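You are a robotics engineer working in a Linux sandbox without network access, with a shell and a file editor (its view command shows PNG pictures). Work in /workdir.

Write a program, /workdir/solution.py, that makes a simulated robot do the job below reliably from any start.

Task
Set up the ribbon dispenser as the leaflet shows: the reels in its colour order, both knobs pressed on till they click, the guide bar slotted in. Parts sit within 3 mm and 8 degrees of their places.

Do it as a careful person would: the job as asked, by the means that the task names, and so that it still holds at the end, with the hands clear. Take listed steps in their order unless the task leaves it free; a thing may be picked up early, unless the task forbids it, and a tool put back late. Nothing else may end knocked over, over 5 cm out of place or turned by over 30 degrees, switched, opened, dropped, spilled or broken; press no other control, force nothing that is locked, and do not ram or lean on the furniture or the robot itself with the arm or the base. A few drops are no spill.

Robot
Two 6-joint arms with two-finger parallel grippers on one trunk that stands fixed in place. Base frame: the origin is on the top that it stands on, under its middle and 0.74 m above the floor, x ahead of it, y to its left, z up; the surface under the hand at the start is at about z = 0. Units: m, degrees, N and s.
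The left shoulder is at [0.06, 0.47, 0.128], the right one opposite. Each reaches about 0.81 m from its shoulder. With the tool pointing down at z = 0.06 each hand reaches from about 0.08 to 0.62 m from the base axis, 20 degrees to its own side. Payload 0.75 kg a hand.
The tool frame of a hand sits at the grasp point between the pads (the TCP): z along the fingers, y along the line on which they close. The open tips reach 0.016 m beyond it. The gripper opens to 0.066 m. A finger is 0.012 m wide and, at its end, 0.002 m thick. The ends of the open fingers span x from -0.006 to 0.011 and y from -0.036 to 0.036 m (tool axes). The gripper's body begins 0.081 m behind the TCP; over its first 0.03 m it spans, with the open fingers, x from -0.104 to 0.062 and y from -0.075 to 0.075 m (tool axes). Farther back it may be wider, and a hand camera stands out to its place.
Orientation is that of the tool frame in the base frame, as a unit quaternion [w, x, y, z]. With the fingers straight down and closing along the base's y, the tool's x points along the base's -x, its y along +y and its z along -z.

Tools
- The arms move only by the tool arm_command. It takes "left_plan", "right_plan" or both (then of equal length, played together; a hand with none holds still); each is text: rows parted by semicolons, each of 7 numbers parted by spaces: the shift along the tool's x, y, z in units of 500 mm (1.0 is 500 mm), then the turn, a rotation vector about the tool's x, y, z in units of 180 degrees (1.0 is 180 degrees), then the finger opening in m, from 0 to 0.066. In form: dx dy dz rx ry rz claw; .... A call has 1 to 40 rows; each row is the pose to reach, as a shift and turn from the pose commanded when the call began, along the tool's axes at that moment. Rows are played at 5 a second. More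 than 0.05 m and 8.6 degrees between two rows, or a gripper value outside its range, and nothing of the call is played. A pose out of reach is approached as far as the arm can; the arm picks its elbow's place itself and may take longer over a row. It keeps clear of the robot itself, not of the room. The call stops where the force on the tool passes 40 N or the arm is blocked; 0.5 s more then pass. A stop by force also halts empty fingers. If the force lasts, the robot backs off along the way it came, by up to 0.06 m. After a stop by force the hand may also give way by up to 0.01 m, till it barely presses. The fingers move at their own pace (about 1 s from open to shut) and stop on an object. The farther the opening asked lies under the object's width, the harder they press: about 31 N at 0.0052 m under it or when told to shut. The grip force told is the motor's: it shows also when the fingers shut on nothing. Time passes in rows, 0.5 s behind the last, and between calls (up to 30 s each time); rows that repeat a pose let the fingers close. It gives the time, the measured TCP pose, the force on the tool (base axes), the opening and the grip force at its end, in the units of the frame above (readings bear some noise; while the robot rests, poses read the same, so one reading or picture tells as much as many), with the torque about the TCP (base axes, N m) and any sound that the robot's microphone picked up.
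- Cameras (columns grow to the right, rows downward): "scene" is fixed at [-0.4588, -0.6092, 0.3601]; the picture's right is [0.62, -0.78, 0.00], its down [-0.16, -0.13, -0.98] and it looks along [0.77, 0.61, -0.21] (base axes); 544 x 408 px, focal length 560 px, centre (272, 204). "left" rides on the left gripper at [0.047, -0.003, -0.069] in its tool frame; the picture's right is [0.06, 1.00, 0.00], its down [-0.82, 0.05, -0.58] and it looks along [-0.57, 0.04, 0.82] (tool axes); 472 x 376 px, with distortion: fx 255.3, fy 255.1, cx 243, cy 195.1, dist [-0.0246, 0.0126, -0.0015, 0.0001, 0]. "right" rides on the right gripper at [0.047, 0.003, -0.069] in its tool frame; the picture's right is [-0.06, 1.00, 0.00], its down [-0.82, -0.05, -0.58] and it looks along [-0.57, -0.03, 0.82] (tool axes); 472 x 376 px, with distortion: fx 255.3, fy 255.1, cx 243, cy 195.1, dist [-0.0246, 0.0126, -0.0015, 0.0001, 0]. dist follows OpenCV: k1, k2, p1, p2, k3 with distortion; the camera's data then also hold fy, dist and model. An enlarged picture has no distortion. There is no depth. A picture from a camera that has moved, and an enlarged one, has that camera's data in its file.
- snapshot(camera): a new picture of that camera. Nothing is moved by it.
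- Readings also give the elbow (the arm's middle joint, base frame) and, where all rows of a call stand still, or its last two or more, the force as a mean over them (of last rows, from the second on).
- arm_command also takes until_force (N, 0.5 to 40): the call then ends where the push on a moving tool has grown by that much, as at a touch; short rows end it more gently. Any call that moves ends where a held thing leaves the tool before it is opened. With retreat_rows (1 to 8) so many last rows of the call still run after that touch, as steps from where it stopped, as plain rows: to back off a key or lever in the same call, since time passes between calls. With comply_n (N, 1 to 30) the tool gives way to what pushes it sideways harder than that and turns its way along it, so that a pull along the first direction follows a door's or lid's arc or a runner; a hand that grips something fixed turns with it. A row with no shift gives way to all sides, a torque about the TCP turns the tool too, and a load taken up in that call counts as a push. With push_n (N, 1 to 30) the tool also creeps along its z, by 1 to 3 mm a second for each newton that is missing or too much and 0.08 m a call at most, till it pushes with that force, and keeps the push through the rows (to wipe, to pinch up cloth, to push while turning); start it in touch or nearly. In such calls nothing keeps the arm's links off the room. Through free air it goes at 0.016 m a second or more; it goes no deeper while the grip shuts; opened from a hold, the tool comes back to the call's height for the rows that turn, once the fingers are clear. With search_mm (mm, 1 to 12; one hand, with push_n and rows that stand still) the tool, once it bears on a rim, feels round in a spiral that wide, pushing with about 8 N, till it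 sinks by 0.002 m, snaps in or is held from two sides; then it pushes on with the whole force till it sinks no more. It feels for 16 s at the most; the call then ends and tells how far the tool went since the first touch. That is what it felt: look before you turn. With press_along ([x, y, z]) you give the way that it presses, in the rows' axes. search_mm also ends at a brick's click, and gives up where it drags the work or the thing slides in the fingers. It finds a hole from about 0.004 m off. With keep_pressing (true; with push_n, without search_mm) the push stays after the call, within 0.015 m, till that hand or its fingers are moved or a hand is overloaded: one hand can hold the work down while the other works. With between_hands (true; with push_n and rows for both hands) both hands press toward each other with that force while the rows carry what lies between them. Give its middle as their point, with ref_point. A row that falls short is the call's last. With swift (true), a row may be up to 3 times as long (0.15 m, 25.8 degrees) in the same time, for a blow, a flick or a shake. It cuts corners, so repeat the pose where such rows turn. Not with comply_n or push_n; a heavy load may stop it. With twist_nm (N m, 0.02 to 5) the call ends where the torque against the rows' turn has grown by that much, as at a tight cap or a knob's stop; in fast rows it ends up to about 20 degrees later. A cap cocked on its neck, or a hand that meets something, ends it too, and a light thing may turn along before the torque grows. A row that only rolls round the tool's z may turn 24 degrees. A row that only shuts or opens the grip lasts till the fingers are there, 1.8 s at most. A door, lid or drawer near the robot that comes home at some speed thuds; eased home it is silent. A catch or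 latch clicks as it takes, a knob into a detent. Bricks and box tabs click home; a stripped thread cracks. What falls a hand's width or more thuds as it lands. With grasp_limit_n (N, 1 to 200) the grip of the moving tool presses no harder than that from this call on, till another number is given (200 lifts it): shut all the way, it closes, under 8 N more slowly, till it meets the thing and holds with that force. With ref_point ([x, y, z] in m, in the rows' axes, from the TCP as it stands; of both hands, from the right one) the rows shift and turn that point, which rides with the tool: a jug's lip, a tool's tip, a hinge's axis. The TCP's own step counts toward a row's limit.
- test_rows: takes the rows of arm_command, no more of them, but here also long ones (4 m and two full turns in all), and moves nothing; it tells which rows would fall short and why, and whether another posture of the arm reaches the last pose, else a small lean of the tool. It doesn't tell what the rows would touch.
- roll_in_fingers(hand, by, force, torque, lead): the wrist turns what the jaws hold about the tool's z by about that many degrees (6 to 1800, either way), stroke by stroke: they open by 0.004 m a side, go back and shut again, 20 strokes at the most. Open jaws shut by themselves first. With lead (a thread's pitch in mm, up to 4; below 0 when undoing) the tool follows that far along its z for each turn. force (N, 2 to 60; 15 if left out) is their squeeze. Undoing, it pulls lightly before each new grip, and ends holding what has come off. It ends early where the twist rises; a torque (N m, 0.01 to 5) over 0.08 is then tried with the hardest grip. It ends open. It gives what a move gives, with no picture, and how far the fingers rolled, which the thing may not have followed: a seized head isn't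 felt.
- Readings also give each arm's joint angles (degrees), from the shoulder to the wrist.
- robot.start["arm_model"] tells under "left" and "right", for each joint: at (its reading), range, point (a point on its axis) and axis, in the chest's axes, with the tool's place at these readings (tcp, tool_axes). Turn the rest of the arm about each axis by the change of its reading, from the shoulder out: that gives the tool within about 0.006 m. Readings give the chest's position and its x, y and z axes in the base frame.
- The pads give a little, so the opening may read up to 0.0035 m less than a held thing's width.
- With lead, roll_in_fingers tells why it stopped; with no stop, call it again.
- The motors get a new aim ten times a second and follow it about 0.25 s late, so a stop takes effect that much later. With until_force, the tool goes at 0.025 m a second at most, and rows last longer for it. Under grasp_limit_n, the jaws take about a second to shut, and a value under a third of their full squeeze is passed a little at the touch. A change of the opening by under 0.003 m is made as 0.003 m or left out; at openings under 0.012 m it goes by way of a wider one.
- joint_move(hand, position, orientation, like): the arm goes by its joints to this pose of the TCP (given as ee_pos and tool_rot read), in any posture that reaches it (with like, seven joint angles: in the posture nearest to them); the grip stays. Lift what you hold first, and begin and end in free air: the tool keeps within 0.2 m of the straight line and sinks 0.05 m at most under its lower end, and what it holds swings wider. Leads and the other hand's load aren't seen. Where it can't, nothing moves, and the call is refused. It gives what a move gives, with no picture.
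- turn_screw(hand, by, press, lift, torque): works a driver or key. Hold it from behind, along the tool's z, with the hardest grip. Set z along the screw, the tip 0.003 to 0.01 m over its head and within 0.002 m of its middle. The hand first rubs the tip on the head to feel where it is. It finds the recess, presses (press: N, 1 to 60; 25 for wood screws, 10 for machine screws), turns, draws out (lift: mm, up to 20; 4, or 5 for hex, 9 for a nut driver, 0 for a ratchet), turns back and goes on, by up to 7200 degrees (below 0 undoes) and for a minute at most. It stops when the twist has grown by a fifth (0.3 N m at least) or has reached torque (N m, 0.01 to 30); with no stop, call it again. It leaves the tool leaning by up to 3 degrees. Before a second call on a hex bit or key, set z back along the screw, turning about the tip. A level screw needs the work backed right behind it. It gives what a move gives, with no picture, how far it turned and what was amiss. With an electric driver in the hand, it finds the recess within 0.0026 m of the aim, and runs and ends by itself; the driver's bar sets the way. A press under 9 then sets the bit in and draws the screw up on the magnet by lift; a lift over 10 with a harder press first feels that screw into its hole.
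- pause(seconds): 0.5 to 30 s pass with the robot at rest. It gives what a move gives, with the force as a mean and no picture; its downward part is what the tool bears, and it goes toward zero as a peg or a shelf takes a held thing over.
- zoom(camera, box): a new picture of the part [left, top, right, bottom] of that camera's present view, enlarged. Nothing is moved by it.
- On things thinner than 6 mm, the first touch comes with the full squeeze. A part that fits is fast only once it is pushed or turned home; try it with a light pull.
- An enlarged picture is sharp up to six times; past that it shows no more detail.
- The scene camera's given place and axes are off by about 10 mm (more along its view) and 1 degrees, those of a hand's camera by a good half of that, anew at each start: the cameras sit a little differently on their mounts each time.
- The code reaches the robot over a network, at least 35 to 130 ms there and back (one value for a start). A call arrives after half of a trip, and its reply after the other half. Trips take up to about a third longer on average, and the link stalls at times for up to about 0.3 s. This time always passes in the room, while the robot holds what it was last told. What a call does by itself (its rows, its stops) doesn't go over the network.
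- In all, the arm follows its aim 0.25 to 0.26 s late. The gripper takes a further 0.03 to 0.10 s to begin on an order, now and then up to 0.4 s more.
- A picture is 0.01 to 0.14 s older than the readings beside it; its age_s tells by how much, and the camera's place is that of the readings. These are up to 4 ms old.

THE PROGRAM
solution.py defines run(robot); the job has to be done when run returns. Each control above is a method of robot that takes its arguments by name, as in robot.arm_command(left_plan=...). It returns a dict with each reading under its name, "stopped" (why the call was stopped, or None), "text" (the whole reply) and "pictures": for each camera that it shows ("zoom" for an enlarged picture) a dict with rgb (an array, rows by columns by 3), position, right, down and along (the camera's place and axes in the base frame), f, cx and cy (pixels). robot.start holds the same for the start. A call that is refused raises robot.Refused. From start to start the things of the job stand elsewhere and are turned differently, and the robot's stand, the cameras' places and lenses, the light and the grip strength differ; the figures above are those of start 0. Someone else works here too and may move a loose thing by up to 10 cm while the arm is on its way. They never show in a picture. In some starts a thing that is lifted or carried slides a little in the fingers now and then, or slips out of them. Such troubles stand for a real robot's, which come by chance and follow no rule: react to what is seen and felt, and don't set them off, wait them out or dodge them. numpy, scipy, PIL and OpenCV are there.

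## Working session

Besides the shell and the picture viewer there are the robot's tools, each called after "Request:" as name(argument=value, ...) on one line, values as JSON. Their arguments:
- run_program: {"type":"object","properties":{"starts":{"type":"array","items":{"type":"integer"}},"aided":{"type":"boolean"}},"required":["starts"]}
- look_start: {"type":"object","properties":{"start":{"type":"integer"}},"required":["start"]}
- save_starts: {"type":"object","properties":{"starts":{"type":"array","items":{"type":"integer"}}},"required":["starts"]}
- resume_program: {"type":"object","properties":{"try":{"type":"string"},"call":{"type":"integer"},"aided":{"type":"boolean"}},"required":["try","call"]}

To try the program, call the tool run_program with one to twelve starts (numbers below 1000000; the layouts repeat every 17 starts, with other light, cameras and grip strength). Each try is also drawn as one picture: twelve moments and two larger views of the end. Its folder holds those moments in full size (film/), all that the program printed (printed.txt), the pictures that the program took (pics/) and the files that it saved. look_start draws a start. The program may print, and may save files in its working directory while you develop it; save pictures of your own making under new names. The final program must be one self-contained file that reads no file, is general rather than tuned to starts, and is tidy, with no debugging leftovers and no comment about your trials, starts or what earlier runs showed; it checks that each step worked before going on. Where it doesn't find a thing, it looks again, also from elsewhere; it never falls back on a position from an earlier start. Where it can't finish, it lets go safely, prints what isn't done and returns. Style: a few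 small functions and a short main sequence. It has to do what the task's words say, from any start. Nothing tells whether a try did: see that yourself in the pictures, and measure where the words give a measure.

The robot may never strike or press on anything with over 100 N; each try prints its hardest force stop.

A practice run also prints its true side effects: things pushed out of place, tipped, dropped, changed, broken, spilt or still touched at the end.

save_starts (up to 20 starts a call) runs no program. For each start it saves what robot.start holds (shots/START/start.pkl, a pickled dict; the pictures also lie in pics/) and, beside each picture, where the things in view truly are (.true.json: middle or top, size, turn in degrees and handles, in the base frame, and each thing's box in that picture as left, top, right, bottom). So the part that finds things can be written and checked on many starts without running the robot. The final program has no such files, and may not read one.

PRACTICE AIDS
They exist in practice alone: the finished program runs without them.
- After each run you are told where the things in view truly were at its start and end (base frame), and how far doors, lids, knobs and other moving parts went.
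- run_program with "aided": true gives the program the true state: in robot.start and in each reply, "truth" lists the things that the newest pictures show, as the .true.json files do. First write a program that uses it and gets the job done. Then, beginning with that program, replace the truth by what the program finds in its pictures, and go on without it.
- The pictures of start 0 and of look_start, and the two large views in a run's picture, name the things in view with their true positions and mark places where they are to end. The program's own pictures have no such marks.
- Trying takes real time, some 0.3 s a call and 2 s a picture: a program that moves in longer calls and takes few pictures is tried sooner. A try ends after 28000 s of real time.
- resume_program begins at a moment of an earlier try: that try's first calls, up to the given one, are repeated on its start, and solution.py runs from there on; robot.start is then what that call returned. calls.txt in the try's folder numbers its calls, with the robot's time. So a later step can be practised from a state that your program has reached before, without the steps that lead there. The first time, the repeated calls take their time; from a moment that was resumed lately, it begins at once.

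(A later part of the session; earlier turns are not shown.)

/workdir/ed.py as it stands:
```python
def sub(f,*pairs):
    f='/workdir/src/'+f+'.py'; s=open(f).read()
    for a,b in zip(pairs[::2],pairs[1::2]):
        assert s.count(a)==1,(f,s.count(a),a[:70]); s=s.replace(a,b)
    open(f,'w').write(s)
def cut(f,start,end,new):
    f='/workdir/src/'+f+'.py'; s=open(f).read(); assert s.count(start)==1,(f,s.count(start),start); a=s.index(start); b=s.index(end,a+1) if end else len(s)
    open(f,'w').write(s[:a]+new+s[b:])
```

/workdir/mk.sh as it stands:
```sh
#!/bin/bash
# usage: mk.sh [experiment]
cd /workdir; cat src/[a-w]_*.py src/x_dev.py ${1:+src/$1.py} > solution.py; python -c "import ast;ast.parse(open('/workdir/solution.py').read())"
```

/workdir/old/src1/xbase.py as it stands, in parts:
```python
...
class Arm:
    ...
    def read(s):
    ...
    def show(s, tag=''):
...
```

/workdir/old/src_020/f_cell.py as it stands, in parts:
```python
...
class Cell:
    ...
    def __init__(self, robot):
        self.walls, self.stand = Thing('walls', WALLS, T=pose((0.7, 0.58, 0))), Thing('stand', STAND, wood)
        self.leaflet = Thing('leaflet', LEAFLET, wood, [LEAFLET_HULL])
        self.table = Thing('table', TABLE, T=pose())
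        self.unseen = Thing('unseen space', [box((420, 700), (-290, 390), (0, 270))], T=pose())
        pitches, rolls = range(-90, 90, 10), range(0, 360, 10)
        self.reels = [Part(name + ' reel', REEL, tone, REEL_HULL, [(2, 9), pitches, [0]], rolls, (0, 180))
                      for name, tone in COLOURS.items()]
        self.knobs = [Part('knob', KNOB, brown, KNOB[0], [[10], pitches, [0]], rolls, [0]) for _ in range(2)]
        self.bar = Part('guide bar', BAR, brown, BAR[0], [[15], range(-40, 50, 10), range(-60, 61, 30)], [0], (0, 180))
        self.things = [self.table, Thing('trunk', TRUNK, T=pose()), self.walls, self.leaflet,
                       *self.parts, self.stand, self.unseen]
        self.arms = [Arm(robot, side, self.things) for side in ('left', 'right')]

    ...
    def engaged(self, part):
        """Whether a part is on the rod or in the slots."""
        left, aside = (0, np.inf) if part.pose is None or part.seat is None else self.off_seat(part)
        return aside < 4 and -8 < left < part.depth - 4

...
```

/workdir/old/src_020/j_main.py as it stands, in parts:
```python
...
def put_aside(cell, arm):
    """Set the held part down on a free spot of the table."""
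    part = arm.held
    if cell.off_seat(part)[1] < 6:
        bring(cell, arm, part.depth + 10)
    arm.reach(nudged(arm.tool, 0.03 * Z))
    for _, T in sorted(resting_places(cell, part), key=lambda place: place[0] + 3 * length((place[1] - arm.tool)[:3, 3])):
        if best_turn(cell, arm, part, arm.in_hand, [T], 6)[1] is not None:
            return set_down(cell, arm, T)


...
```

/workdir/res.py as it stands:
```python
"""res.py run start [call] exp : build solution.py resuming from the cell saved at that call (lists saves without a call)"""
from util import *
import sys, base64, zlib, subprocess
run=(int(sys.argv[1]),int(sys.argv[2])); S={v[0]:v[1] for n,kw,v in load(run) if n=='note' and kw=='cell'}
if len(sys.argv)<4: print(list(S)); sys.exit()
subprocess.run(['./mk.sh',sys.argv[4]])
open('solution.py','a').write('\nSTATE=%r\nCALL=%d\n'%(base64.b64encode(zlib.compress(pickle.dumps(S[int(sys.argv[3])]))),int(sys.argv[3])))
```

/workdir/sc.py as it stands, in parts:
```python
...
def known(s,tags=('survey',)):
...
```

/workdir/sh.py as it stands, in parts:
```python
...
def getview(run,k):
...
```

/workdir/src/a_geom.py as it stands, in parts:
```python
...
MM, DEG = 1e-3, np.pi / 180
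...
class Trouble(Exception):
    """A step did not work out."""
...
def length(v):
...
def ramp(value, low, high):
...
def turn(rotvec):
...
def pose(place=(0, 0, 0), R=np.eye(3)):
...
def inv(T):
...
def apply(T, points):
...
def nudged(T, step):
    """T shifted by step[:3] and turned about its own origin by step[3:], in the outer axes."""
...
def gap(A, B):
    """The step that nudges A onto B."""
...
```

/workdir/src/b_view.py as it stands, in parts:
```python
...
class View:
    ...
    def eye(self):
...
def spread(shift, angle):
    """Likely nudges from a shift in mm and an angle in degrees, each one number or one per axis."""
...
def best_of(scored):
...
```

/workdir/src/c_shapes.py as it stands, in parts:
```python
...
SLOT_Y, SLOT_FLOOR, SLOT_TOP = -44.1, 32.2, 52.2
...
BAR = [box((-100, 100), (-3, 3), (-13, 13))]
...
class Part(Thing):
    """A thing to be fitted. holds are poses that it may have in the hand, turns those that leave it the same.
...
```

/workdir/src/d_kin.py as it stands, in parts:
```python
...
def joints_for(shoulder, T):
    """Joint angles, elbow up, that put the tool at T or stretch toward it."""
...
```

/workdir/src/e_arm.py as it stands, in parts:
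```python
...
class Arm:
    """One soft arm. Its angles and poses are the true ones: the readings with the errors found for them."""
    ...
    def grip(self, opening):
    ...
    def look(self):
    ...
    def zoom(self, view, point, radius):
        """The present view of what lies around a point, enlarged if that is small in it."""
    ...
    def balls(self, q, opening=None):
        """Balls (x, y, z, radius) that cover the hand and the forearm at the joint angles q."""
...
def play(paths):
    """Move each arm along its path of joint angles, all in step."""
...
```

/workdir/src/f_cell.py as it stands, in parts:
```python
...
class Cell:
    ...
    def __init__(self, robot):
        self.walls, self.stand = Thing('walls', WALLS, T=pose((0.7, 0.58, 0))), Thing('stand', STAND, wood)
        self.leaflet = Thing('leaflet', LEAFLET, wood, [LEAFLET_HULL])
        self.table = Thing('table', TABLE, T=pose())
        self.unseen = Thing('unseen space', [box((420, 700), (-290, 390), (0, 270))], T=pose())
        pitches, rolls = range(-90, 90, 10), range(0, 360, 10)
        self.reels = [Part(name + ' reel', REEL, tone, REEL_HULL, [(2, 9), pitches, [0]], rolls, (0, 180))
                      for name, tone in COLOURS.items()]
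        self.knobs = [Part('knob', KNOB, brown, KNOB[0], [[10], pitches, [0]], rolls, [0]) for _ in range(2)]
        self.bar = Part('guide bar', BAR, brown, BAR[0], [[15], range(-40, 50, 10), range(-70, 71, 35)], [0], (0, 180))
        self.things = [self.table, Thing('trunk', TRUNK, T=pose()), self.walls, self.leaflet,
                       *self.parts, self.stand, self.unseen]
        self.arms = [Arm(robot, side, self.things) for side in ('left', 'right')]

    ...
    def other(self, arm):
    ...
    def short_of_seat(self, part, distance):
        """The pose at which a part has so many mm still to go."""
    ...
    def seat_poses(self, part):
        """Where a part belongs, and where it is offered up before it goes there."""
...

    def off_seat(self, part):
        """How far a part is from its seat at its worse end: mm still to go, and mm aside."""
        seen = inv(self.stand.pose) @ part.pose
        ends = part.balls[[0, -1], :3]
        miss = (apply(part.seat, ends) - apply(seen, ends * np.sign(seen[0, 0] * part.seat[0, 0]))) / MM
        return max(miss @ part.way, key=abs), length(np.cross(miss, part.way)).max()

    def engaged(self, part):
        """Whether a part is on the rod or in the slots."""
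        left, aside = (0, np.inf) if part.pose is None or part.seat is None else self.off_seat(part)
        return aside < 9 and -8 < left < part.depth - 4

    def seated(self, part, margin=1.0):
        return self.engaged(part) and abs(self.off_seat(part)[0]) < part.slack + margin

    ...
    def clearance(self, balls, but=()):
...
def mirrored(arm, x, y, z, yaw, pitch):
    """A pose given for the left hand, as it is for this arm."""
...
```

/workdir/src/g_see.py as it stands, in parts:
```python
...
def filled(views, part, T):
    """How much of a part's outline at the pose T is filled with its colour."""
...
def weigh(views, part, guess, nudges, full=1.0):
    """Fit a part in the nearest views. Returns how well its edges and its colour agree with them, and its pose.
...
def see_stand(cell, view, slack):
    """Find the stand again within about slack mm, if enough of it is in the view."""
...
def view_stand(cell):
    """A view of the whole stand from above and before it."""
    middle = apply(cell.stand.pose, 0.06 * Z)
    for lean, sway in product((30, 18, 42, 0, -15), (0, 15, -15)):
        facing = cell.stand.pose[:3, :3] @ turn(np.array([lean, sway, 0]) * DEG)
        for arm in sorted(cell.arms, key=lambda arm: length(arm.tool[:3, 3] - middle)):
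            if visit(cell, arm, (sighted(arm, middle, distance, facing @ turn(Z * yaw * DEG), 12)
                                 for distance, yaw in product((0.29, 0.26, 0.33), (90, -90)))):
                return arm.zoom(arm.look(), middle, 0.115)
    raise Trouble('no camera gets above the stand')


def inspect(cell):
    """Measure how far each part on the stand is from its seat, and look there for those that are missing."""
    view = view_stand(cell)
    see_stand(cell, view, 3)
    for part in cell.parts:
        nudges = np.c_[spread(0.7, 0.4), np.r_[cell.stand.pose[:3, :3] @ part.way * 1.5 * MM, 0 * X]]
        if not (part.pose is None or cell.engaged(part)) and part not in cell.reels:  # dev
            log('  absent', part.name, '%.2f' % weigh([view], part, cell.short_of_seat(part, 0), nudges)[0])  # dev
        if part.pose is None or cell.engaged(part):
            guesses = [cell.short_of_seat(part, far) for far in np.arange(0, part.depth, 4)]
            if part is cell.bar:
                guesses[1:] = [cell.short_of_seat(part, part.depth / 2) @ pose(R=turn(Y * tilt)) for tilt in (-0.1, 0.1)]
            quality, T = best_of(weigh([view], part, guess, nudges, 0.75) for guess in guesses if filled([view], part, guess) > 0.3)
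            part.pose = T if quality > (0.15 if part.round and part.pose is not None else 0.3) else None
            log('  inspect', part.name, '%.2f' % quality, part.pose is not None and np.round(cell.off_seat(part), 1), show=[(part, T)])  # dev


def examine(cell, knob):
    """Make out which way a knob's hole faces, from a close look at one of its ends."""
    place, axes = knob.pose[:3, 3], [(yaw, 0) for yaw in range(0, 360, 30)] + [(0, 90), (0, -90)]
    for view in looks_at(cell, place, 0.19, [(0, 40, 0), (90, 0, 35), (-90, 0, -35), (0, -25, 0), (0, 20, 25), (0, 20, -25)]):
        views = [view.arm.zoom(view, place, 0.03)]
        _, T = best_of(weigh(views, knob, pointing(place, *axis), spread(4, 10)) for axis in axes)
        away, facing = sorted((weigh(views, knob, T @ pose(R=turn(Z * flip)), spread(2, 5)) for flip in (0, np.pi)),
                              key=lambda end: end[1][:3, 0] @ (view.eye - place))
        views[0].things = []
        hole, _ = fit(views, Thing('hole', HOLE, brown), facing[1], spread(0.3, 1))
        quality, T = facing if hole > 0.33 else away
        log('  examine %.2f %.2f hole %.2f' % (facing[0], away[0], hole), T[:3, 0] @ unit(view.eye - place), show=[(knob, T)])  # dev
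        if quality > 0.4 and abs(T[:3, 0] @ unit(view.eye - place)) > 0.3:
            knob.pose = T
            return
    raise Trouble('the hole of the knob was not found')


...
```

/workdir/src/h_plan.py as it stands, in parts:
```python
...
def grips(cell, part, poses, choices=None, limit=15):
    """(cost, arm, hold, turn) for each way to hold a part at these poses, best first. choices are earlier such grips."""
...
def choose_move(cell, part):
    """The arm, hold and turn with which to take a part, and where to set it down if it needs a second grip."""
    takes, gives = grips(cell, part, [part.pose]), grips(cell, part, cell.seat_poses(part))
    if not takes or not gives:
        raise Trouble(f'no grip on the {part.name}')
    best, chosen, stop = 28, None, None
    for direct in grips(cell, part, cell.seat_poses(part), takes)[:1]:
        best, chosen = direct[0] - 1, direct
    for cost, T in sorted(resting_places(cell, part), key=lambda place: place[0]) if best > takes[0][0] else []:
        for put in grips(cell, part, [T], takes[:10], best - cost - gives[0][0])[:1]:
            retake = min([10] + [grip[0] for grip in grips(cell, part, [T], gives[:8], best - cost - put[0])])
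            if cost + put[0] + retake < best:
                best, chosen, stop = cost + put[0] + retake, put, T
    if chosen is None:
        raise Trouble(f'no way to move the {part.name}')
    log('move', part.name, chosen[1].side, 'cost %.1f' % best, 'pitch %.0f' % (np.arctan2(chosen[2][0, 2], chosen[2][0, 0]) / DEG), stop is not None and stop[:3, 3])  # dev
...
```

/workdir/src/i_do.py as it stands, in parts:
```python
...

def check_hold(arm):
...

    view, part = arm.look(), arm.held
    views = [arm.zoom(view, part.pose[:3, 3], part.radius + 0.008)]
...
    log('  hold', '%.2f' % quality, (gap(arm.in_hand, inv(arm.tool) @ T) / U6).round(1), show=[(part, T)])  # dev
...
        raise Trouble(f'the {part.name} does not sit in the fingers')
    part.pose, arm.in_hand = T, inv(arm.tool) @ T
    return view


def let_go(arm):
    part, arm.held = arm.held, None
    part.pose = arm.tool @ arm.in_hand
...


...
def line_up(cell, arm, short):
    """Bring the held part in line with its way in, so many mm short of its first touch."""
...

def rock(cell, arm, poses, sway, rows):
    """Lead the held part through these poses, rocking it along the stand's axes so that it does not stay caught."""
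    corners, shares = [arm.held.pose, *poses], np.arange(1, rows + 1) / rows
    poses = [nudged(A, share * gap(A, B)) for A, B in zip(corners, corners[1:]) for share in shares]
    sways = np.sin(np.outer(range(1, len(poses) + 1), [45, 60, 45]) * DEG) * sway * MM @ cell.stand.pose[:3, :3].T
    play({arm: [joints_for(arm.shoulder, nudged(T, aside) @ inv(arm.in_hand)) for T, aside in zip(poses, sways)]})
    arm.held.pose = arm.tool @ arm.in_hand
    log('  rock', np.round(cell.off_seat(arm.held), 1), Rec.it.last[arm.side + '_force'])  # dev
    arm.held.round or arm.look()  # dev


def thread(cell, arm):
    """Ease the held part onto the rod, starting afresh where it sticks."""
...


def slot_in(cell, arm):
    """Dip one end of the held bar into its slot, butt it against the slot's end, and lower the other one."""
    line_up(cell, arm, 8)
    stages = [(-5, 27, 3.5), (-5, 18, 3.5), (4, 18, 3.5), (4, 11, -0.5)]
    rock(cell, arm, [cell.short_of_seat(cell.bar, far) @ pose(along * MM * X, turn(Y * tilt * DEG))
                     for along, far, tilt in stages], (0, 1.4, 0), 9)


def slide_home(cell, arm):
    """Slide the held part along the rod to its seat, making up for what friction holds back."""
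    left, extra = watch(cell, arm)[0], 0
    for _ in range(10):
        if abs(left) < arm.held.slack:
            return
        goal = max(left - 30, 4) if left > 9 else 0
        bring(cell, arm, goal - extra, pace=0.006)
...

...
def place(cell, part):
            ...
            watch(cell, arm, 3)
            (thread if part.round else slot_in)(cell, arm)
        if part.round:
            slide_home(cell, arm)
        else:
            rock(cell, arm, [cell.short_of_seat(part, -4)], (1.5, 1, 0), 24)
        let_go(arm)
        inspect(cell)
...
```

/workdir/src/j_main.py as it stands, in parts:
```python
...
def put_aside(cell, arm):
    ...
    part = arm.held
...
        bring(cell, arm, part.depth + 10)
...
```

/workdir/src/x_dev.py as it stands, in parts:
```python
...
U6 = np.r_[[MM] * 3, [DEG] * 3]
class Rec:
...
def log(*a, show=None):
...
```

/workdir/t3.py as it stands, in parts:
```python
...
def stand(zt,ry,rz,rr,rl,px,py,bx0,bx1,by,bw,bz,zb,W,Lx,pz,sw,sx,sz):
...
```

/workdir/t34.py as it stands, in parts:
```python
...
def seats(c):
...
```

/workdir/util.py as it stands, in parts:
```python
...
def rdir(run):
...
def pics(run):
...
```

```bash
cd /workdir && cp -r src old/src_020 && cat > e1.py <<'E'
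from ed import *
sub('f_cell',"range(-60, 61, 30)]","range(-70, 71, 35)]",
 "return aside < 4 and -8 < left","return aside < 9 and -8 < left")
sub('j_main',"if cell.off_seat(part)[1] < 6:","if cell.off_seat(part)[1] < 12:")
cut('i_do','def check_hold(arm):','def let_go','''def check_hold(arm):
    """See how the held part now sits in the fingers; the farther it seems to have slid, the plainer that must show."""
    def refit(pitch, nudges):
        quality, T = weigh(views, part, arm.tool @ nudged(arm.in_hand, np.r_[0 * X, Y * pitch * DEG]), nudges, 0.6)
        slid = length(apply(T, part.balls[:, :3]) - apply(part.pose, part.balls[:, :3])).max() / MM
        return quality * (1 - 0.12 * ramp(slid, 0.2, 0.5) - 0.25 * ramp(slid, 0.5, 3)), T

    view, part = arm.look(), arm.held
    views = [arm.zoom(view, part.pose[:3, 3], part.radius + 0.008)]
    quality, T = best_of([(weigh(views, part, part.pose, spread(0.1, 0.1), 0.6)[0] + 0.03, part.pose), refit(0, spread(2, 4))])
    if quality < 0.35:
        quality, T = best_of([(quality, T)] + [refit(pitch, spread(4, 8)) for pitch in (-20, 0, 20)])
    log('  hold', '%.2f' % quality, (gap(arm.in_hand, inv(arm.tool) @ T) / U6).round(1), show=[(part, T)])  # dev
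    if quality < 0.15:
        raise Trouble(f'the {part.name} does not sit in the fingers')
    part.pose, arm.in_hand = T, inv(arm.tool) @ T
    return view


''')
E
python e1.py && ./mk.sh && cat sc.py | head -40 && timeout 500 python t51.py | cut -c1-150 | head -60
```

```text
from dv import *
import sv
def draw(view, thing, T=None, im=None, sc=1):
    if im is None: im=cv2.resize(np.clip(view.rgb,0,255).astype(np.uint8),None,fx=sc,fy=sc,interpolation=cv2.INTER_CUBIC)
    if thing is None: return im
    if T is None: T=thing.pose
    if T is None: return im
    P,N,S=outline(view,thing,T)
    for u,s in zip(view.project(P),S):
        cv2.circle(im,tuple(np.rint(((u+.5)*sc-.5)*16).astype(int)),8,(0,255,0) if abs(s)>.9 else (255,0,255),-1,cv2.LINE_AA,4)
    return im
def crop(v,thing,T,sc=4,r=35):
    im=draw(v,thing,T,sc=sc); u=(v.project(T[:3,3])+.5)*sc
    return cv2.getRectSubPix(im,(2*r*sc,2*r*sc),(float(int(u[0]))+.5,float(int(u[1]))+.5))
class Replay:
    def __init__(s,run): s.L=load(run); s.start=s.L[0][2]
    def snapshot(s,camera): return dict(pictures={camera:s.p})
def view_of(c,p):
    a=c.arms[p['cam']=='right']; a.note(p['read']); a.robot.p=p; return a.look()
def scene(s,tags=('survey',)):
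    run=(8 if s in (0,5,6,7,8,9) else 9,s); c=Cell(Replay(run)); d=pickle.load(open(f'/workdir/v/cal{s}.pkl','rb'))
    for a in c.arms:
        for k,v in d['cal'][a.side].items(): setattr(a,k,v)
    c.stand.pose=d['stand']; c.things+=[Thing('board',BOARD,wood,BOARD+RAILS,T=T) for T in d['boards']]; c.unseen.pose=None
    V=[view_of(c,p) for p in pics(run) if p['tag'] in tags and not p['zoom']]
    A=c.stand.pose@inv(sv.tpose(sv.tr(s,'stand')[0],0))
    c.truth=[dict(t,at=apply(A,t['centre'])) for t in sv.SV[s]['truth']]
    return c,V
def known(s,tags=('survey',)):
    c,V=scene(s,tags)
    P=pickle.load(open(f'/workdir/v/found{s}.pkl','rb'))[0]
    for t,T in zip([c.leaflet,*c.reels,*c.knobs,c.bar],P[3:]): t.pose=T
    return c,V
(18, 35) 64 blue r still 0.14 new 0.65 [ 0.1 -2.4  1.1] err before [-0.  2.] after [-0. -0.]
(18, 35) 207 knob still 0.27 new 0.76 [ 1.6 -7.5 -2.7] err before [-4. 10.] after [-2.  2.]
(18, 35) 213 knob still 0.33 new 0.85 [ 3.6 -8.7 20.2] err before [-4.  9.] after [-0.  1.]
(18, 35) 225 knob still 0.90 new 0.97 [ 1.4 -1.3  1.2] err before [0. 0.] after [ 1. -1.]
(18, 36) 30 green  still 0.15 new 0.73 [-1.6  0.8 -0.2] err before [-0.  2.] after [-2.  3.]
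(18, 36) 231 knob still 0.52 new 0.79 [ 0.4 -1.7 -0.1] err before [4. 1.] after [ 4. -0.]
(18, 37) 61 blue r still 0.23 new 0.67 [ 0.4 -1.8 -0.1] err before [-1.  2.] after [-0. -0.]
(18, 38) 209 knob still 0.01 new 0.54 [-1.1 -4.7 -0.5] err before [3. 4.] after [ 2. -0.]
(18, 44) 219 knob still 0.04 new 0.58 [-1.5 -2.4 -0.3] err before [4. 0.] after [ 2. -2.]
(18, 46) 33 green  still 0.07 new 0.64 [0.1 3.  1. ] err before [-1. -3.] after [-1.  0.]
(18, 46) 211 knob still 0.36 new 0.85 [ 0.5 -1.9  0.9] err before [2. 3.] after [2. 1.]
(20, 39) 183 knob still 0.59 new 0.72 [-2.1  2.7 -0. ] err before [5. 2.] after [3. 5.]
(20, 51) 214 knob still 0.05 new 0.76 [-0.6 -1.9  0.3] err before [-4.  3.] after [-5.  1.]
(20, 57) 140 red re still 0.38 new 0.71 [-0.1  2.1  2.5] err before [ 4. -2.] after [4. 0.]
(20, 57) 270 knob still 0.06 new 0.85 [1.  2.  6.8] err before [ 4. -2.] after [ 5. -0.]
(20, 58) 197 knob still 0.06 new 0.61 [-0.8 -3.1 -0. ] err before [1. 3.] after [ 0. -0.]
(20, 60) 81 yellow still 0.05 new 0.65 [ 4.4  4.3 -0.5] err before [-0. -2.] after [4. 3.]
(20, 62) 254 knob still 0.55 new 0.74 [ 1.8 -2.5 -0.1] err before [-3.  0.] after [-1. -2.]
(20, 62) 268 knob still 0.37 new 0.44 [-4.1  5.4 -1.4] err before [-1. -1.] after [-5.  4.]
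(20, 62) 291 green  still 0.52 new 0.61 [ 1.4 -1.   1.4] err before [-5.  0.] after [-3. -1.]
(20, 62) 343 purple still 0.50 new 0.64 [ 1.9 -1.5  0.6] err before [-5.  1.] after [-3. -1.]
(20, 62) 354 pink r still 0.55 new 0.61 [ 1.8 -2.3  1.7] err before [-5.  3.] after [-3.  1.]
```

```bash
cd /workdir && cat > e2.py <<'E'
from ed import *
cut('i_do','def rock(','def thread','''def rock(cell, arm, poses, sway, rows):
    """Lead the held part through these poses, rocking it along the stand's axes so that it does not stay caught."""
    corners, shares = [arm.held.pose, *poses], np.arange(1, rows + 1) / rows
    poses = [nudged(A, share * gap(A, B)) for A, B in zip(corners, corners[1:]) for share in shares]
    sways = np.sin(np.outer(range(1, len(poses) + 1), [45, 60, 45]) * DEG) * sway * MM @ cell.stand.pose[:3, :3].T
    play({arm: [joints_for(arm.shoulder, nudged(T, aside) @ inv(arm.in_hand)) for T, aside in zip(poses, sways)]})
    arm.held.pose = arm.tool @ arm.in_hand
    log('  rock', np.round(cell.off_seat(arm.held), 1), Rec.it.last[arm.side + '_force'])  # dev
    arm.held.round or arm.look()  # dev


''')
cut('i_do','def slot_in(','def slide_home','''def slot_in(cell, arm):
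    """Dip the end of the held bar that is under the camera into its slot, then wag the other end down into its own."""
    def stage(along, far, tilt, wag):
        about_end = pose(end * (100 + along) * MM * X, turn(np.array([0, end * tilt, wag]) * DEG)) @ pose(-end * 0.1 * X)
        return cell.short_of_seat(cell.bar, far) @ about_end

    end = np.sign(arm.in_hand[0, 0])
    line_up(cell, arm, 6)
    rock(cell, arm, [stage(-3, 24, 2.5, 0), stage(-3, 14, 2.5, 0)], (0, 1.4, 0), 9)
    rock(cell, arm, [stage(1.5, 14, 2.5, 0)], (0, 0, 0), 4)
    rock(cell, arm, [stage(1, 14 - i / 2, 1.8 - i / 2, 0.8 * (-1) ** i) for i in range(7)], (1, 0, 0), 4)
    rock(cell, arm, [stage(0, 6, 0, 0), stage(0, -4, 0, 0)], (1.5, 1, 0), 12)


''')
sub('i_do','''            (thread if part.round else slot_in)(cell, arm)
        if part.round:
            slide_home(cell, arm)
        else:
            rock(cell, arm, [cell.short_of_seat(part, -4)], (1.5, 1, 0), 24)
''','''            (thread if part.round else slot_in)(cell, arm)
        if part.round:
            slide_home(cell, arm)
        else:
            rock(cell, arm, [cell.short_of_seat(part, far) for far in (6, -4)], (1.5, 1, 0), 12)
''',"    rock(cell, arm, [stage(0, 6, 0, 0), stage(0, -4, 0, 0)], (1.5, 1, 0), 12)\n","")
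sub('h_plan','''    takes, gives = grips(cell, part, [part.pose]), grips(cell, part, cell.seat_poses(part))
''','''    def fitting(choices):
        return [grip for grip in grips(cell, part, cell.seat_poses(part), choices)
                if part.round or grip[2][:3, 3] @ grip[2][:3, 0] < -0.055]

    takes, gives = grips(cell, part, [part.pose]), fitting(None)
''',"in grips(cell, part, cell.seat_poses(part), takes)[:1]:","in fitting(takes)[:1]:",
'''and where to set it down if it needs a second grip."""''','''and where to set it down if it needs a second grip.

    To be fitted, the bar has to be held near the end that is under the camera."""''')
cut('g_see','def inspect(cell)','def examine','''def stops(cell, part):
    """Poses in which a part may have stopped on its way to its seat, apart from those that others take up."""
    if part.round:
        others = [thing for thing in cell.things if thing not in cell.parts] + [part]
        poses = [cell.short_of_seat(part, far) for far in np.arange(0, part.depth, 4)]
        return [T for T in poses if cell.clearance(np.r_[T[:3, 3], 0.003][None], others[1:]) > 0]
    return [cell.short_of_seat(part, far) @ pose(along * MM * X, turn(Y * tilt))
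            for far, tilt in ((0, 0), (5, 0.05), (5, -0.05), (10, 0.1), (10, -0.1), (20, 0))
            for along in ((0, -8, 8) if far > 5 else [0])]


def inspect(cell):
    """Measure how far each part on the stand is from its seat, and look there for those that are missing."""
    view = view_stand(cell)
    see_stand(cell, view, 3)
    for part in cell.parts:
        nudges = np.c_[spread(0.7 if part.round else 2, 0.4 if part.round else 1),
                       np.r_[cell.stand.pose[:3, :3] @ part.way * 1.5 * MM, 0 * X]]
        if part.pose is None or cell.engaged(part):
            quality, T = best_of(weigh([view], part, T, nudges, 0.75) for T in stops(cell, part) if filled([view], part, T) > 0.3)
            part.pose = T if quality > (0.15 if part.round and part.pose is not None else 0.3) else None
            log('  inspect', part.name, '%.2f' % quality, part.pose is not None and np.round(cell.off_seat(part), 1), show=[(part, T)])  # dev


''')
E
python e2.py && ./mk.sh && cat dv.py | head -20; grep -h "absent guide" runs/020_*/log.txt | awk '{print $NF}' | sort -n | uniq -c | tail -8; timeout 550 python t34.py 2>&1 | grep -v "knob\|press" | cut -c1-120 | head -60
```

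```text
import glob
from util import *
for f in sorted(glob.glob('/workdir/src/[a-w]_*.py')): exec(compile(open(f).read(),f,'exec'))
U6=np.r_[[MM]*3,[DEG]*3]
def draw(view, solids, T, im=None, sc=1):
    if im is None: im=cv2.resize(np.clip(view.rgb,0,255).astype(np.uint8),None,fx=sc,fy=sc,interpolation=cv2.INTER_CUBIC)
    if T is None: return im
    P,N,S=outline(view,solids,T)
    for u,s in zip(view.project(P),S):
        cv2.circle(im,tuple(np.rint(((u+.5)*sc-.5)*16).astype(int)),10,(0,255,0) if abs(s)>.9 else (255,0,255),-1,cv2.LINE_AA,4)
    return im
def thing(p,name): return [t for t in p['truth'] if name in t['name']]
class Fake:
    def __init__(s,start): s.start=start
def log(*a,**k): pass
      4 0.14
      2 0.15
      1 0.16
      1 0.17
      1 0.27
      1 0.37
      2 0.39
      1 0.51
0 [0.2891 0.0553 0.    ] [ 0.0493 -0.9988  0.    ]
   move guide bar right cost 3.2 pitch 0 False
   along [-0.067  0.     0.015]
1 [0.2979 0.066  0.    ] [-0.9957  0.0931  0.    ]
   move guide bar right cost 5.7 pitch 10 [ 0.18  -0.04   0.013]
   along [0.003 0.    0.015]
2 [0.2918 0.0269 0.    ] [ 0.6976 -0.7165  0.    ]
   move guide bar right cost 3.3 pitch 0 False
   along [-0.067  0.     0.015]
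3 [0.2905 0.0012 0.    ] [-0.9828  0.1845  0.    ]
   move guide bar right cost 5.9 pitch 0 [ 0.14  -0.08   0.013]
   along [0.003 0.    0.015]
4 [0.2872 0.0242 0.    ] [-0.3564  0.9343  0.    ]
   move guide bar right cost 4.5 pitch 0 False
   along [-0.067  0.     0.015]
5 [ 0.2469 -0.0075  0.    ] [0.9043 0.4269 0.    ]
   move guide bar right cost 3.0 pitch 0 False
   along [-0.067  0.     0.015]
6 [0.2985 0.0187 0.    ] [-0.9766  0.2152  0.    ]
   move guide bar right cost 5.7 pitch 0 [ 0.14  -0.08   0.013]
   along [0.003 0.    0.015]
7 [0.2855 0.0362 0.    ] [0.8627 0.5057 0.    ]
   move guide bar right cost 3.3 pitch 0 False
   along [-0.067  0.     0.015]
8 [0.2807 0.052  0.    ] [-0.0815 -0.9967  0.    ]
   move guide bar right cost 3.2 pitch 0 False
   along [-0.067  0.     0.015]
9 [0.33   0.0629 0.    ] [ 0.6075 -0.7944  0.    ]
   move guide bar right cost 4.3 pitch 0 False
   along [-0.067  0.     0.015]
10 [0.2793 0.0993 0.    ] [0.9887 0.1502 0.    ]
   move guide bar right cost 4.9 pitch 0 False
   along [-0.067  0.     0.015]
11 [0.2934 0.0585 0.    ] [0.6902 0.7236 0.    ]
   move guide bar right cost 3.4 pitch 0 False
   along [-0.067  0.     0.015]
12 [0.2252 0.0266 0.    ] [0.6908 0.7231 0.    ]
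   move guide bar right cost 3.0 pitch 0 False
   along [-0.067  0.     0.015]
13 [0.3088 0.0182 0.    ] [ 0.0097 -1.      0.    ]
   move guide bar right cost 3.0 pitch 0 False
   along [-0.067  0.     0.015]
14 [0.2259 0.0676 0.    ] [ 0.3674 -0.9301  0.    ]
   move guide bar right cost 3.1 pitch 0 False
   along [-0.067  0.     0.015]
15 [0.2589 0.0507 0.    ] [ 0.9966 -0.0825  0.    ]
   move guide bar right cost 3.5 pitch 0 False
   along [-0.067  0.     0.015]
16 [0.2771 0.042  0.    ] [0.9908 0.1351 0.    ]
   move guide bar right cost 3.2 pitch 0 False
   along [-0.067  0.     0.015]
```

```bash
cd /workdir && cat > e3.py <<'E'
from ed import *
sub('g_see','''        others = [thing for thing in cell.things if thing not in cell.parts] + [part]
''','''        others = [other.pose for other in cell.parts if other is not part and other.pose is not None]
''',"if cell.clearance(np.r_[T[:3, 3], 0.003][None], others[1:]) > 0]","if all(length((T - other)[:3, 3]) > 0.014 for other in others)]")
E
python e3.py; cat t50.py | head -30; cat > t54.py <<'E'
from t40 import *
import re, types
for s in map(int,sys.argv[2:]):
    run=(int(sys.argv[1]),s); txt=open(rdir(run)+'/log.txt').read(); P=pics(run)
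    ks=sorted(set(map(int,re.findall(r'p(\d+) +inspect knob',txt))))[1:]
    for k in ks:
        v,S=getview(run,k); st=[T for t,T in S if t.name=='stand'][0]
        for t in v.things:
            if t.name=='stand': t.pose=st
        old=[t for t in v.things if 'bar' in t.name][0]; v.things.remove(old)
        bar=Part('guide bar', BAR, brown, BAR[0], [[15],[0],[0]], [0], (0, 180)); seat=pose(np.array([0, SLOT_Y, SLOT_FLOOR + 13]) * MM)
        c=types.SimpleNamespace(short_of_seat=lambda p,d: st@nudged(seat,Z*d*MM))
        nud=np.c_[spread(2,1),np.r_[Z*1.5*MM,0*X]]
        q,T=best_of(weigh([v],bar,T,nud,.75) for T in stops(c,bar) if filled([v],bar,T)>.3)
        tr={t['name']:t for t in P[k]['truth']+P[k-1]['truth']}
        b=tr.get('guide bar'); sn=[t for n,t in tr.items() if 'stand' in n or 'dispenser' in n][0]
        true=None if b is None else ((np.array(b['centre'])-np.array(sn['centre'])*[1,1,0])@st[:3,:3]/MM).round()
        E=None if T is None else inv(st)@T
        print(s,k,'%.2f'%q,'' if T is None else ('fill %.2f'%filled([v],bar,T),(E[:3,3]/MM).round(),round(E[2,0]/DEG)),'true',true if true is not None and length(true)<90 else 'absent')
E
timeout 550 python t54.py 20 51 55 57 58 59 60 62 64 67 | cut -c1-120 | head -70
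```

```text
"""true bar pose in the stand frame through the insertion"""
from t43 import *
import re
def bar_rows(run):
    P=pics(run); txt=open(rdir(run)+'/log.txt').read(); R={k:E for k,E,*_ in rows(run,'bar')}; st=None
    rk={int(m)+1 for m in re.findall(r'p(\d+) +rock',txt)}
    for k,p in enumerate(P):
        tr=p['truth'] or []; st=([t for t in tr if 'stand' in t['name']] or [st])[0]; b=[t for t in tr if t['name']=='guide bar']
        if b and st and (k in R or k in rk):
            A=pose((*st['centre'][:2],0),turn(Z*st['yaw']*DEG)); c=apply(inv(A),b[0]['centre'])/MM
            if c[2]<75 and abs(c[1]+44)<20: yield '%d %s true %.1f %.1f %.0f yaw %d tilt %s z %s'%(k,'est %.1f %.1f %.1f'%tuple(R[k][:3,3]/MM) if k in R else 'rocked',*c,(b[0]['yaw']-st['yaw']+90)%180-90,b[0]['tilt'],b[0]['foot_top_z'])
if __name__=='__main__':
    for s in sys.argv[2:]: print('start',s,*bar_rows((int(sys.argv[1]),int(s))),sep='\n')
51 228 0.04 ('fill 0.37', array([  8., -45.,  63.]), -1) true absent
51 241 0.59 ('fill 0.86', array([ -0., -46.,  51.]), -5) true [ -1. -43.  45.]
55 264 0.06 ('fill 0.52', array([  6., -46.,  57.]), 5) true absent
55 279 0.66 ('fill 0.82', array([  0., -46.,  56.]), -5) true [  0. -45.  56.]
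55 313 0.06 ('fill 0.54', array([  0., -43.,  50.]), 4) true absent
55 337 0.05 ('fill 0.59', array([  6., -42.,  55.]), -5) true absent
55 354 0.71 ('fill 0.84', array([ -1., -46.,  65.]), 1) true [ -1. -46.  64.]
55 370 0.65 ('fill 0.90', array([-12., -45.,  56.]), -7) true [-12. -43.  53.]
55 392 0.57 ('fill 0.90', array([ -8., -45.,  55.]), -7) true [-13. -43.  53.]
55 405 0.64 ('fill 0.88', array([-12., -46.,  57.]), -7) true [-13. -43.  53.]
55 429 0.56 ('fill 0.90', array([ -8., -45.,  55.]), -7) true [-13. -43.  53.]
55 442 0.64 ('fill 0.89', array([-12., -45.,  57.]), -7) true [-12. -43.  53.]
55 459 0.55 ('fill 0.88', array([-10., -47.,  55.]), -7) true [-16. -45.  52.]
55 471 0.63 ('fill 0.89', array([-11., -46.,  56.]), -7) true [-12. -44.  52.]
55 483 0.54 ('fill 0.88', array([ -9., -46.,  55.]), -7) true [-16. -44.  53.]
55 505 0.55 ('fill 0.89', array([ -8., -46.,  55.]), -7) true [-16. -44.  53.]
55 518 0.56 ('fill 0.90', array([ -8., -46.,  55.]), -7) true [-16. -44.  53.]
55 542 0.56 ('fill 0.89', array([-10., -46.,  56.]), -7) true [-16. -44.  53.]
55 555 0.56 ('fill 0.88', array([ -9., -46.,  56.]), -7) true [-16. -44.  53.]
55 567 0.57 ('fill 0.88', array([ -9., -46.,  54.]), -6) true [-14. -45.  52.]
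55 589 0.56 ('fill 0.88', array([ -8., -46.,  55.]), -6) true [-14. -45.  52.]
55 602 0.51 ('fill 0.88', array([ -8., -47.,  54.]), -6) true [-21. -46.  52.]
57 312 0.06 ('fill 0.58', array([  6., -43.,  56.]), -6) true absent
57 330 0.67 ('fill 0.91', array([ -1., -44.,  46.]), 0) true [ -1. -43.  45.]
58 237 0.06 ('fill 0.50', array([-10., -44.,  65.]), 0) true absent
58 250 0.59 ('fill 0.90', array([  4., -45.,  56.]), 4) true [  4. -44.  55.]
58 265 0.58 ('fill 0.91', array([ 12., -45.,  54.]), 7) true [ 13. -43.  52.]
58 276 0.57 ('fill 0.91', array([ 10., -45.,  54.]), 7) true [ 10. -44.  52.]
58 288 0.56 ('fill 0.91', array([ 10., -45.,  55.]), 7) true [ 10. -44.  52.]
58 299 0.57 ('fill 0.91', array([ 10., -46.,  55.]), 7) true [ 10. -44.  52.]
58 310 0.51 ('fill 0.91', array([ 10., -45.,  55.]), 7) true [ 15. -43.  52.]
58 321 0.49 ('fill 0.91', array([  7., -46.,  56.]), 6) true [ 19. -43.  52.]
58 333 0.51 ('fill 0.91', array([  8., -45.,  55.]), 7) true [ 19. -43.  52.]
58 344 0.57 ('fill 0.91', array([ 10., -45.,  54.]), 7) true [ 11. -43.  52.]
58 355 0.56 ('fill 0.91', array([ 12., -45.,  56.]), 7) true [ 13. -43.  52.]
58 366 0.63 ('fill 0.90', array([ -6., -45.,  56.]), -6) true [ -6. -44.  55.]
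58 378 0.62 ('fill 0.91', array([ -6., -45.,  56.]), -6) true [ -6. -44.  55.]
58 399 0.53 ('fill 0.91', array([  0., -44.,  46.]), 0) true [  1. -44.  45.]
59 247 0.04 ('fill 0.43', array([ -2., -45.,  64.]), 0) true absent
59 261 0.55 ('fill 0.90', array([  0., -44.,  45.]), 0) true [ -0. -43.  45.]
60 233 0.05 ('fill 0.52', array([ -0., -45.,  65.]), 0) true absent
60 252 0.52 ('fill 0.88', array([  0., -44.,  46.]), 0) true [  1. -44.  45.]
62 283 0.07 ('fill 0.39', array([ 10., -44.,  63.]), -1) true absent
62 396 0.03 ('fill 0.29', array([ -2., -46.,  54.]), -6) true absent
62 441 0.06 ('fill 0.41', array([  7., -44.,  64.]), -1) true absent
62 452 0.07 ('fill 0.37', array([ -2., -44.,  54.]), -7) true absent
62 468 0.51 ('fill 0.85', array([  0., -46.,  56.]), -5) true [  2. -45.  58.]
62 486 0.63 ('fill 0.83', array([  1., -46.,  56.]), -6) true [  1. -44.  56.]
62 499 0.56 ('fill 0.86', array([  1., -45.,  56.]), -6) true [  2. -44.  59.]
62 510 0.53 ('fill 0.86', array([ -0., -45.,  56.]), -6) true [ -0. -44.  56.]
62 519 0.58 ('fill 0.87', array([  1., -45.,  56.]), -6) true [  0. -44.  56.]
62 528 0.58 ('fill 0.86', array([  0., -45.,  56.]), -6) true [  0. -44.  56.]
62 542 0.40 ('fill 0.86', array([  0., -44.,  45.]), 0) true [  1. -44.  46.]
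64 209 0.03 ('fill 0.45', array([  0., -44.,  65.]), 0) true absent
64 228 0.54 ('fill 0.89', array([ -9., -45.,  55.]), -7) true [-14. -43.  52.]
64 244 0.60 ('fill 0.91', array([-10., -46.,  59.]), -7) true [-12. -42.  53.]
64 266 0.59 ('fill 0.91', array([-10., -46.,  59.]), -7) true [-12. -42.  52.]
64 279 0.61 ('fill 0.91', array([-10., -46.,  58.]), -7) true [-12. -42.  52.]
64 301 0.59 ('fill 0.91', array([-10., -46.,  58.]), -7) true [-12. -42.  52.]
64 314 0.61 ('fill 0.91', array([-11., -46.,  58.]), -7) true [-12. -42.  52.]
64 336 0.59 ('fill 0.91', array([ -9., -46.,  59.]), -7) true [-12. -42.  52.]
64 350 0.53 ('fill 0.90', array([ -0., -45.,  46.]), 0) true [ -1. -44.  45.]
67 280 0.06 ('fill 0.65', array([  8., -42.,  57.]), -5) true absent
67 295 0.51 ('fill 0.91', array([ 11., -45.,  56.]), 7) true [ 17. -43.  52.]
67 306 0.56 ('fill 0.91', array([-12., -45.,  55.]), -7) true [-12. -45.  52.]
67 319 0.57 ('fill 0.91', array([ 10., -43.,  56.]), 6) true [ 11. -43.  56.]
67 331 0.56 ('fill 0.91', array([ 10., -43.,  56.]), 6) true [ 11. -43.  56.]
67 343 0.54 ('fill 0.91', array([  1., -44.,  46.]), 0) true [  2. -44.  45.]
```

```bash
cd /workdir && sed -i 's/nud=np.c_\[spread(2,1),/nud=np.c_[spread((2,.7,.7),(.4,.6,.4)),/; s/^        tr={t/        q0,T0=weigh([v],bar,stops(c,bar)[0],nud,.75)\n        tr={t/; s/print(s,k,.%.2f.%q,/print(s,k,"%.2f seat %.2f z%.0f"%(q,q0,(inv(st)@T0)[2,3]\/MM),/' t54.py && timeout 550 python t54.py 20 51 55 57 58 59 60 62 64 67 | sed 's/array//;s/fill//' | awk 'NR<7 || NR%3==0 || / 4[56]\.\]$/' | cut -c1-110 | head -50
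```

```text
51 228 0.03 seat 0.03 z43 (' 0.38', ([  8., -43.,  57.]), -6) true absent
51 241 0.58 seat 0.58 z46 (' 0.86', ([ -0., -44.,  46.]), 0) true [ -1. -43.  45.]
55 264 0.05 seat 0.04 z45 (' 0.53', ([ -1., -45.,  55.]), 6) true absent
55 279 0.66 seat 0.61 z48 (' 0.82', ([  0., -46.,  56.]), -5) true [  0. -45.  56.]
55 313 0.05 seat 0.04 z44 (' 0.54', ([ -0., -45.,  55.]), 6) true absent
55 337 0.05 seat 0.03 z44 (' 0.58', ([ -0., -45.,  65.]), 0) true absent
55 392 0.58 seat 0.15 z45 (' 0.90', ([ -8., -45.,  54.]), -7) true [-13. -43.  53.]
55 442 0.58 seat 0.17 z45 (' 0.89', ([ -8., -45.,  54.]), -7) true [-12. -43.  53.]
55 483 0.55 seat 0.17 z45 (' 0.88', ([ -8., -45.,  54.]), -7) true [-16. -44.  53.]
55 542 0.24 seat 0.16 z45 (' 0.88', ([  8., -45.,  55.]), -6) true [-16. -44.  53.]
55 589 0.56 seat 0.18 z46 (' 0.88', ([ -9., -46.,  55.]), -6) true [-14. -45.  52.]
57 330 0.67 seat 0.67 z46 (' 0.91', ([ -1., -44.,  46.]), 0) true [ -1. -43.  45.]
58 265 0.57 seat 0.19 z45 (' 0.91', ([ 12., -46.,  56.]), 6) true [ 13. -43.  52.]
58 299 0.57 seat 0.18 z45 (' 0.91', ([ 10., -45.,  55.]), 6) true [ 10. -44.  52.]
58 333 0.51 seat 0.18 z46 (' 0.91', ([  9., -45.,  55.]), 6) true [ 19. -43.  52.]
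58 366 0.63 seat 0.51 z49 (' 0.90', ([ -6., -45.,  56.]), -6) true [ -6. -44.  55.]
58 399 0.53 seat 0.53 z46 (' 0.91', ([  0., -44.,  46.]), 0) true [  1. -44.  45.]
59 247 0.03 seat 0.02 z43 (' 0.42', ([ -8., -45.,  65.]), 0) true absent
59 261 0.54 seat 0.54 z45 (' 0.90', ([  0., -44.,  45.]), 0) true [ -0. -43.  45.]
60 252 0.52 seat 0.52 z46 (' 0.88', ([  0., -44.,  46.]), 0) true [  1. -44.  45.]
62 441 0.05 seat 0.03 z46 (' 0.37', ([  6., -45.,  64.]), 0) true absent
62 486 0.62 seat 0.56 z50 (' 0.83', ([  1., -45.,  56.]), -6) true [  1. -44.  56.]
62 519 0.58 seat 0.47 z48 (' 0.87', ([  0., -45.,  56.]), -6) true [  0. -44.  56.]
62 542 0.41 seat 0.39 z45 (' 0.85', ([ -0., -45.,  48.]), 3) true [  1. -44.  46.]
64 209 0.04 seat 0.02 z46 (' 0.47', ([ -0., -42.,  56.]), -6) true absent
64 266 0.38 seat 0.15 z44 (' 0.91', ([ -8., -46.,  58.]), -6) true [-12. -42.  52.]
64 314 0.39 seat 0.15 z44 (' 0.91', ([ -8., -46.,  59.]), -6) true [-12. -42.  52.]
64 350 0.53 seat 0.53 z46 (' 0.90', ([ -0., -44.,  46.]), 0) true [ -1. -44.  45.]
67 280 0.05 seat 0.03 z46 (' 0.62', ([ -7., -45.,  64.]), 0) true absent
67 319 0.56 seat 0.16 z47 (' 0.91', ([ 10., -43.,  56.]), 6) true [ 11. -43.  56.]
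67 343 0.54 seat 0.54 z46 (' 0.91', ([  1., -44.,  46.]), 0) true [  2. -44.  45.]
```

```bash
cd /workdir && python - <<'E'
from ed import *
sub('g_see',"product((30, 18, 42, 0, -15), (0, 15, -15))","product((30, 42, -15, 18, 0), (0, 15, -15))",
"spread(0.7 if part.round else 2, 0.4 if part.round else 1),","spread(0.7, 0.4) if part.round else spread((2.5, 0.7, 0.7), (0.4, 0.8, 0.5)),")
E
cat > t55.py <<'E'
from t34 import *
dv.travel=lambda c,g: got.update(g); dv.park=lambda *a:None
Arm.zoom=lambda *a:None
for s in range(17):
    c,V=known(s); seats(c); got={}
    for p in c.parts: p.pose=c.short_of_seat(p,0)
    for a in c.arms: a.look=lambda:None; a.read=joints_for(a.shoulder,mirrored(a,0.28,0.36,0.32,-45,0))
    view_stand(c); (a,T),=got.items(); e=apply(inv(c.stand.pose),(T@a.mount)[:3,3])/MM
    print(s,a.side,e.round(),'off plane %.0f'%(np.arctan2(e[1]+44,e[2]-50)/DEG))
E
timeout 500 python t55.py 2>&1 | head -30
```

```text
0 left [   0. -145.  311.] off plane -21
1 left [   0. -145.  311.] off plane -21
2 right [   0. -145.  311.] off plane -21
3 left [   0. -145.  311.] off plane -21
4 left [  72. -143.  302.] off plane -22
5 right [  -0. -145.  311.] off plane -21
6 left [   0. -145.  311.] off plane -21
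7 right [   0. -145.  311.] off plane -21
8 left [   0. -145.  311.] off plane -21
9 left [  -0. -130.  285.] off plane -20
10 right [   0. -145.  311.] off plane -21
11 right [   0. -130.  285.] off plane -20
12 right [   0. -145.  311.] off plane -21
13 left [   0. -145.  311.] off plane -21
14 left [  -0. -145.  311.] off plane -21
15 right [  -0. -145.  311.] off plane -21
16 right [   0. -145.  311.] off plane -21
```

```bash
cd /workdir && python - <<'E'
from ed import *
sub('g_see',"product((30, 42, -15, 18, 0), (0, 15, -15))","product((30, 42, 18, 0, -15), (0, 15, -15))")
sub('f_cell','''    def off_seat(self, part):
        """How far a part is from its seat at its worse end: mm still to go, and mm aside."""
        seen = inv(self.stand.pose) @ part.pose
''','''    def off_seat(self, part, T=None):
        """How far a part is, or would be at T, from its seat at its worse end: mm still to go, and mm aside."""
        seen = inv(self.stand.pose) @ (part.pose if T is None else T)
''',"        return self.engaged(part) and abs(self.off_seat(part)[0]) < part.slack + margin",
"        return self.engaged(part) and all(np.abs(self.off_seat(part)) < np.add([part.slack, 2], margin))")
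cut('g_see','def inspect(cell)','def examine','''def inspect(cell):
    """Measure how far each part on the stand is from its seat, and look there for those that are missing."""
    view = view_stand(cell)
    see_stand(cell, view, 3)
    for part in cell.parts:
        if part.pose is None or cell.engaged(part):
            nudges = np.kron(np.eye(2), cell.stand.pose[:3, :3]) @ spread(0.7 + np.abs(part.way) + 2 * X * (not part.round), 0.5)
            fits = [weigh([view], part, T, nudges, 0.75) for T in stops(cell, part) if filled([view], part, T) > 0.3]
            quality, T = best_of((quality * (1 - 0.12 * ramp(np.hypot(*cell.off_seat(part, T)), 2, 5)), T) for quality, T in fits)
            part.pose = T if quality > (0.15 if part.round and part.pose is not None else 0.25) else None
            log('  inspect', part.name, '%.2f' % quality, part.pose is not None and np.round(cell.off_seat(part), 1), show=[(part, T)])  # dev


''')
E
./mk.sh; for s in 55 58 62 64 67; do python res.py 20 $s; grep -n "move guide" runs/020_start$s/log.txt | head -1; done
```

```text
[52, 115, 186, 232, 280, 353, 416, 469, 509, 527, 567, 741, 781, 961, 992, 1022, 1187, 1258]
417: 710s c530 p265 move guide bar right cost 3.7 pitch -10 False
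[52, 98, 147, 190, 238, 283, 346, 386, 432, 452, 486, 525, 559, 614, 642, 670, 727, 755, 785, 862]
389: 544s c460 p240 move guide bar right cost 2.3 pitch 0 False
[52, 100, 181, 227, 273, 321, 387, 408, 452, 556, 585, 603, 623, 646, 673, 730, 818, 911, 956, 990, 1031, 1048, 1085]
738:1008s c866 p454 move guide bar right cost 2.8 pitch 0 [ 0.14  -0.     0.013]
[54, 91, 133, 192, 251, 289, 329, 377, 425, 446, 497, 740]
433: 583s c451 p210 move guide bar right cost 2.4 pitch 0 False
[52, 143, 192, 259, 304, 374, 416, 456, 510, 530, 570, 601, 634, 691]
415: 657s c534 p281 move guide bar right cost 2.3 pitch 0 False
```

```bash
cd /workdir && python res.py 20 64 446 "" && tail -c 100 solution.py
```

```text
lli9Un9d+wl85tsWMW6ryVYySH96vANsXmB9smvJWrJSqjIqef43gOBDYCc4POGbZJ++pGvVZ+yCxFLbOfwAiqpQP'
CALL=446
```

Request:
resume_program(try="020_start64", call=446, aided=true)

```text
start 64: the program ran to its end; ended at 657 s after 55 calls; force stops 0; side effects: none; picture: runs/021_start64/film.png
truly, at the start (base frame, m): dispenser stand middle [0.315, 0.015, 0.051], turned -90.0 degrees; ribbon reel middle [0.571, 0.372, 0.027], turned -84.0 degrees; ribbon reel middle [0.411, -0.2, 0.042], turned 171.0 degrees; ribbon reel middle [0.41, 0.218, 0.042], turned -65.0 degrees; ribbon reel middle [0.376, -0.356, 0.042], turned -150.0 degrees; ribbon reel middle [0.406, 0.441, 0.042], turned -12.0 degrees; ribbon reel middle [0.327, -0.116, 0.024], turned -90.0 degrees; guide bar middle [0.232, -0.257, 0.028], turned -104.0 degrees; end knob middle [0.282, 0.254, 0.029], turned 3.0 degrees; end knob middle [0.303, -0.204, 0.029], turned 165.0 degrees; reel and bar board middle [0.31, -0.277, 0.013], turned -104.0 degrees; ribbon dispenser leaflet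 middle [0.576, -0.02, 0.133], turned -91.0 degrees; reel board middle [0.304, 0.324, 0.01], turned -88.0 degrees
truly, at the end (base frame, m): dispenser stand middle [0.316, 0.015, 0.051], turned -90.0 degrees; ribbon reel middle [0.332, 0.085, 0.083], turned -90.0 degrees; ribbon reel middle [0.332, 0.062, 0.083], turned -90.0 degrees; ribbon reel middle [0.331, 0.038, 0.083], turned -90.0 degrees; ribbon reel middle [0.331, -0.008, 0.083], turned -91.0 degrees; ribbon reel middle [0.331, -0.031, 0.083], turned -90.0 degrees; ribbon reel middle [0.331, -0.054, 0.083], turned -90.0 degrees; guide bar middle [0.272, 0.015, 0.045], turned -90.0 degrees; end knob middle [0.332, 0.11, 0.084], turned 180.0 degrees; end knob middle [0.331, -0.079, 0.084], turned 180.0 degrees; reel and bar board middle [0.309, -0.277, 0.013], turned -104.0 degrees; reel board middle [0.304, 0.324, 0.01], turned -88.0 degrees
The dispenser is set up.
```

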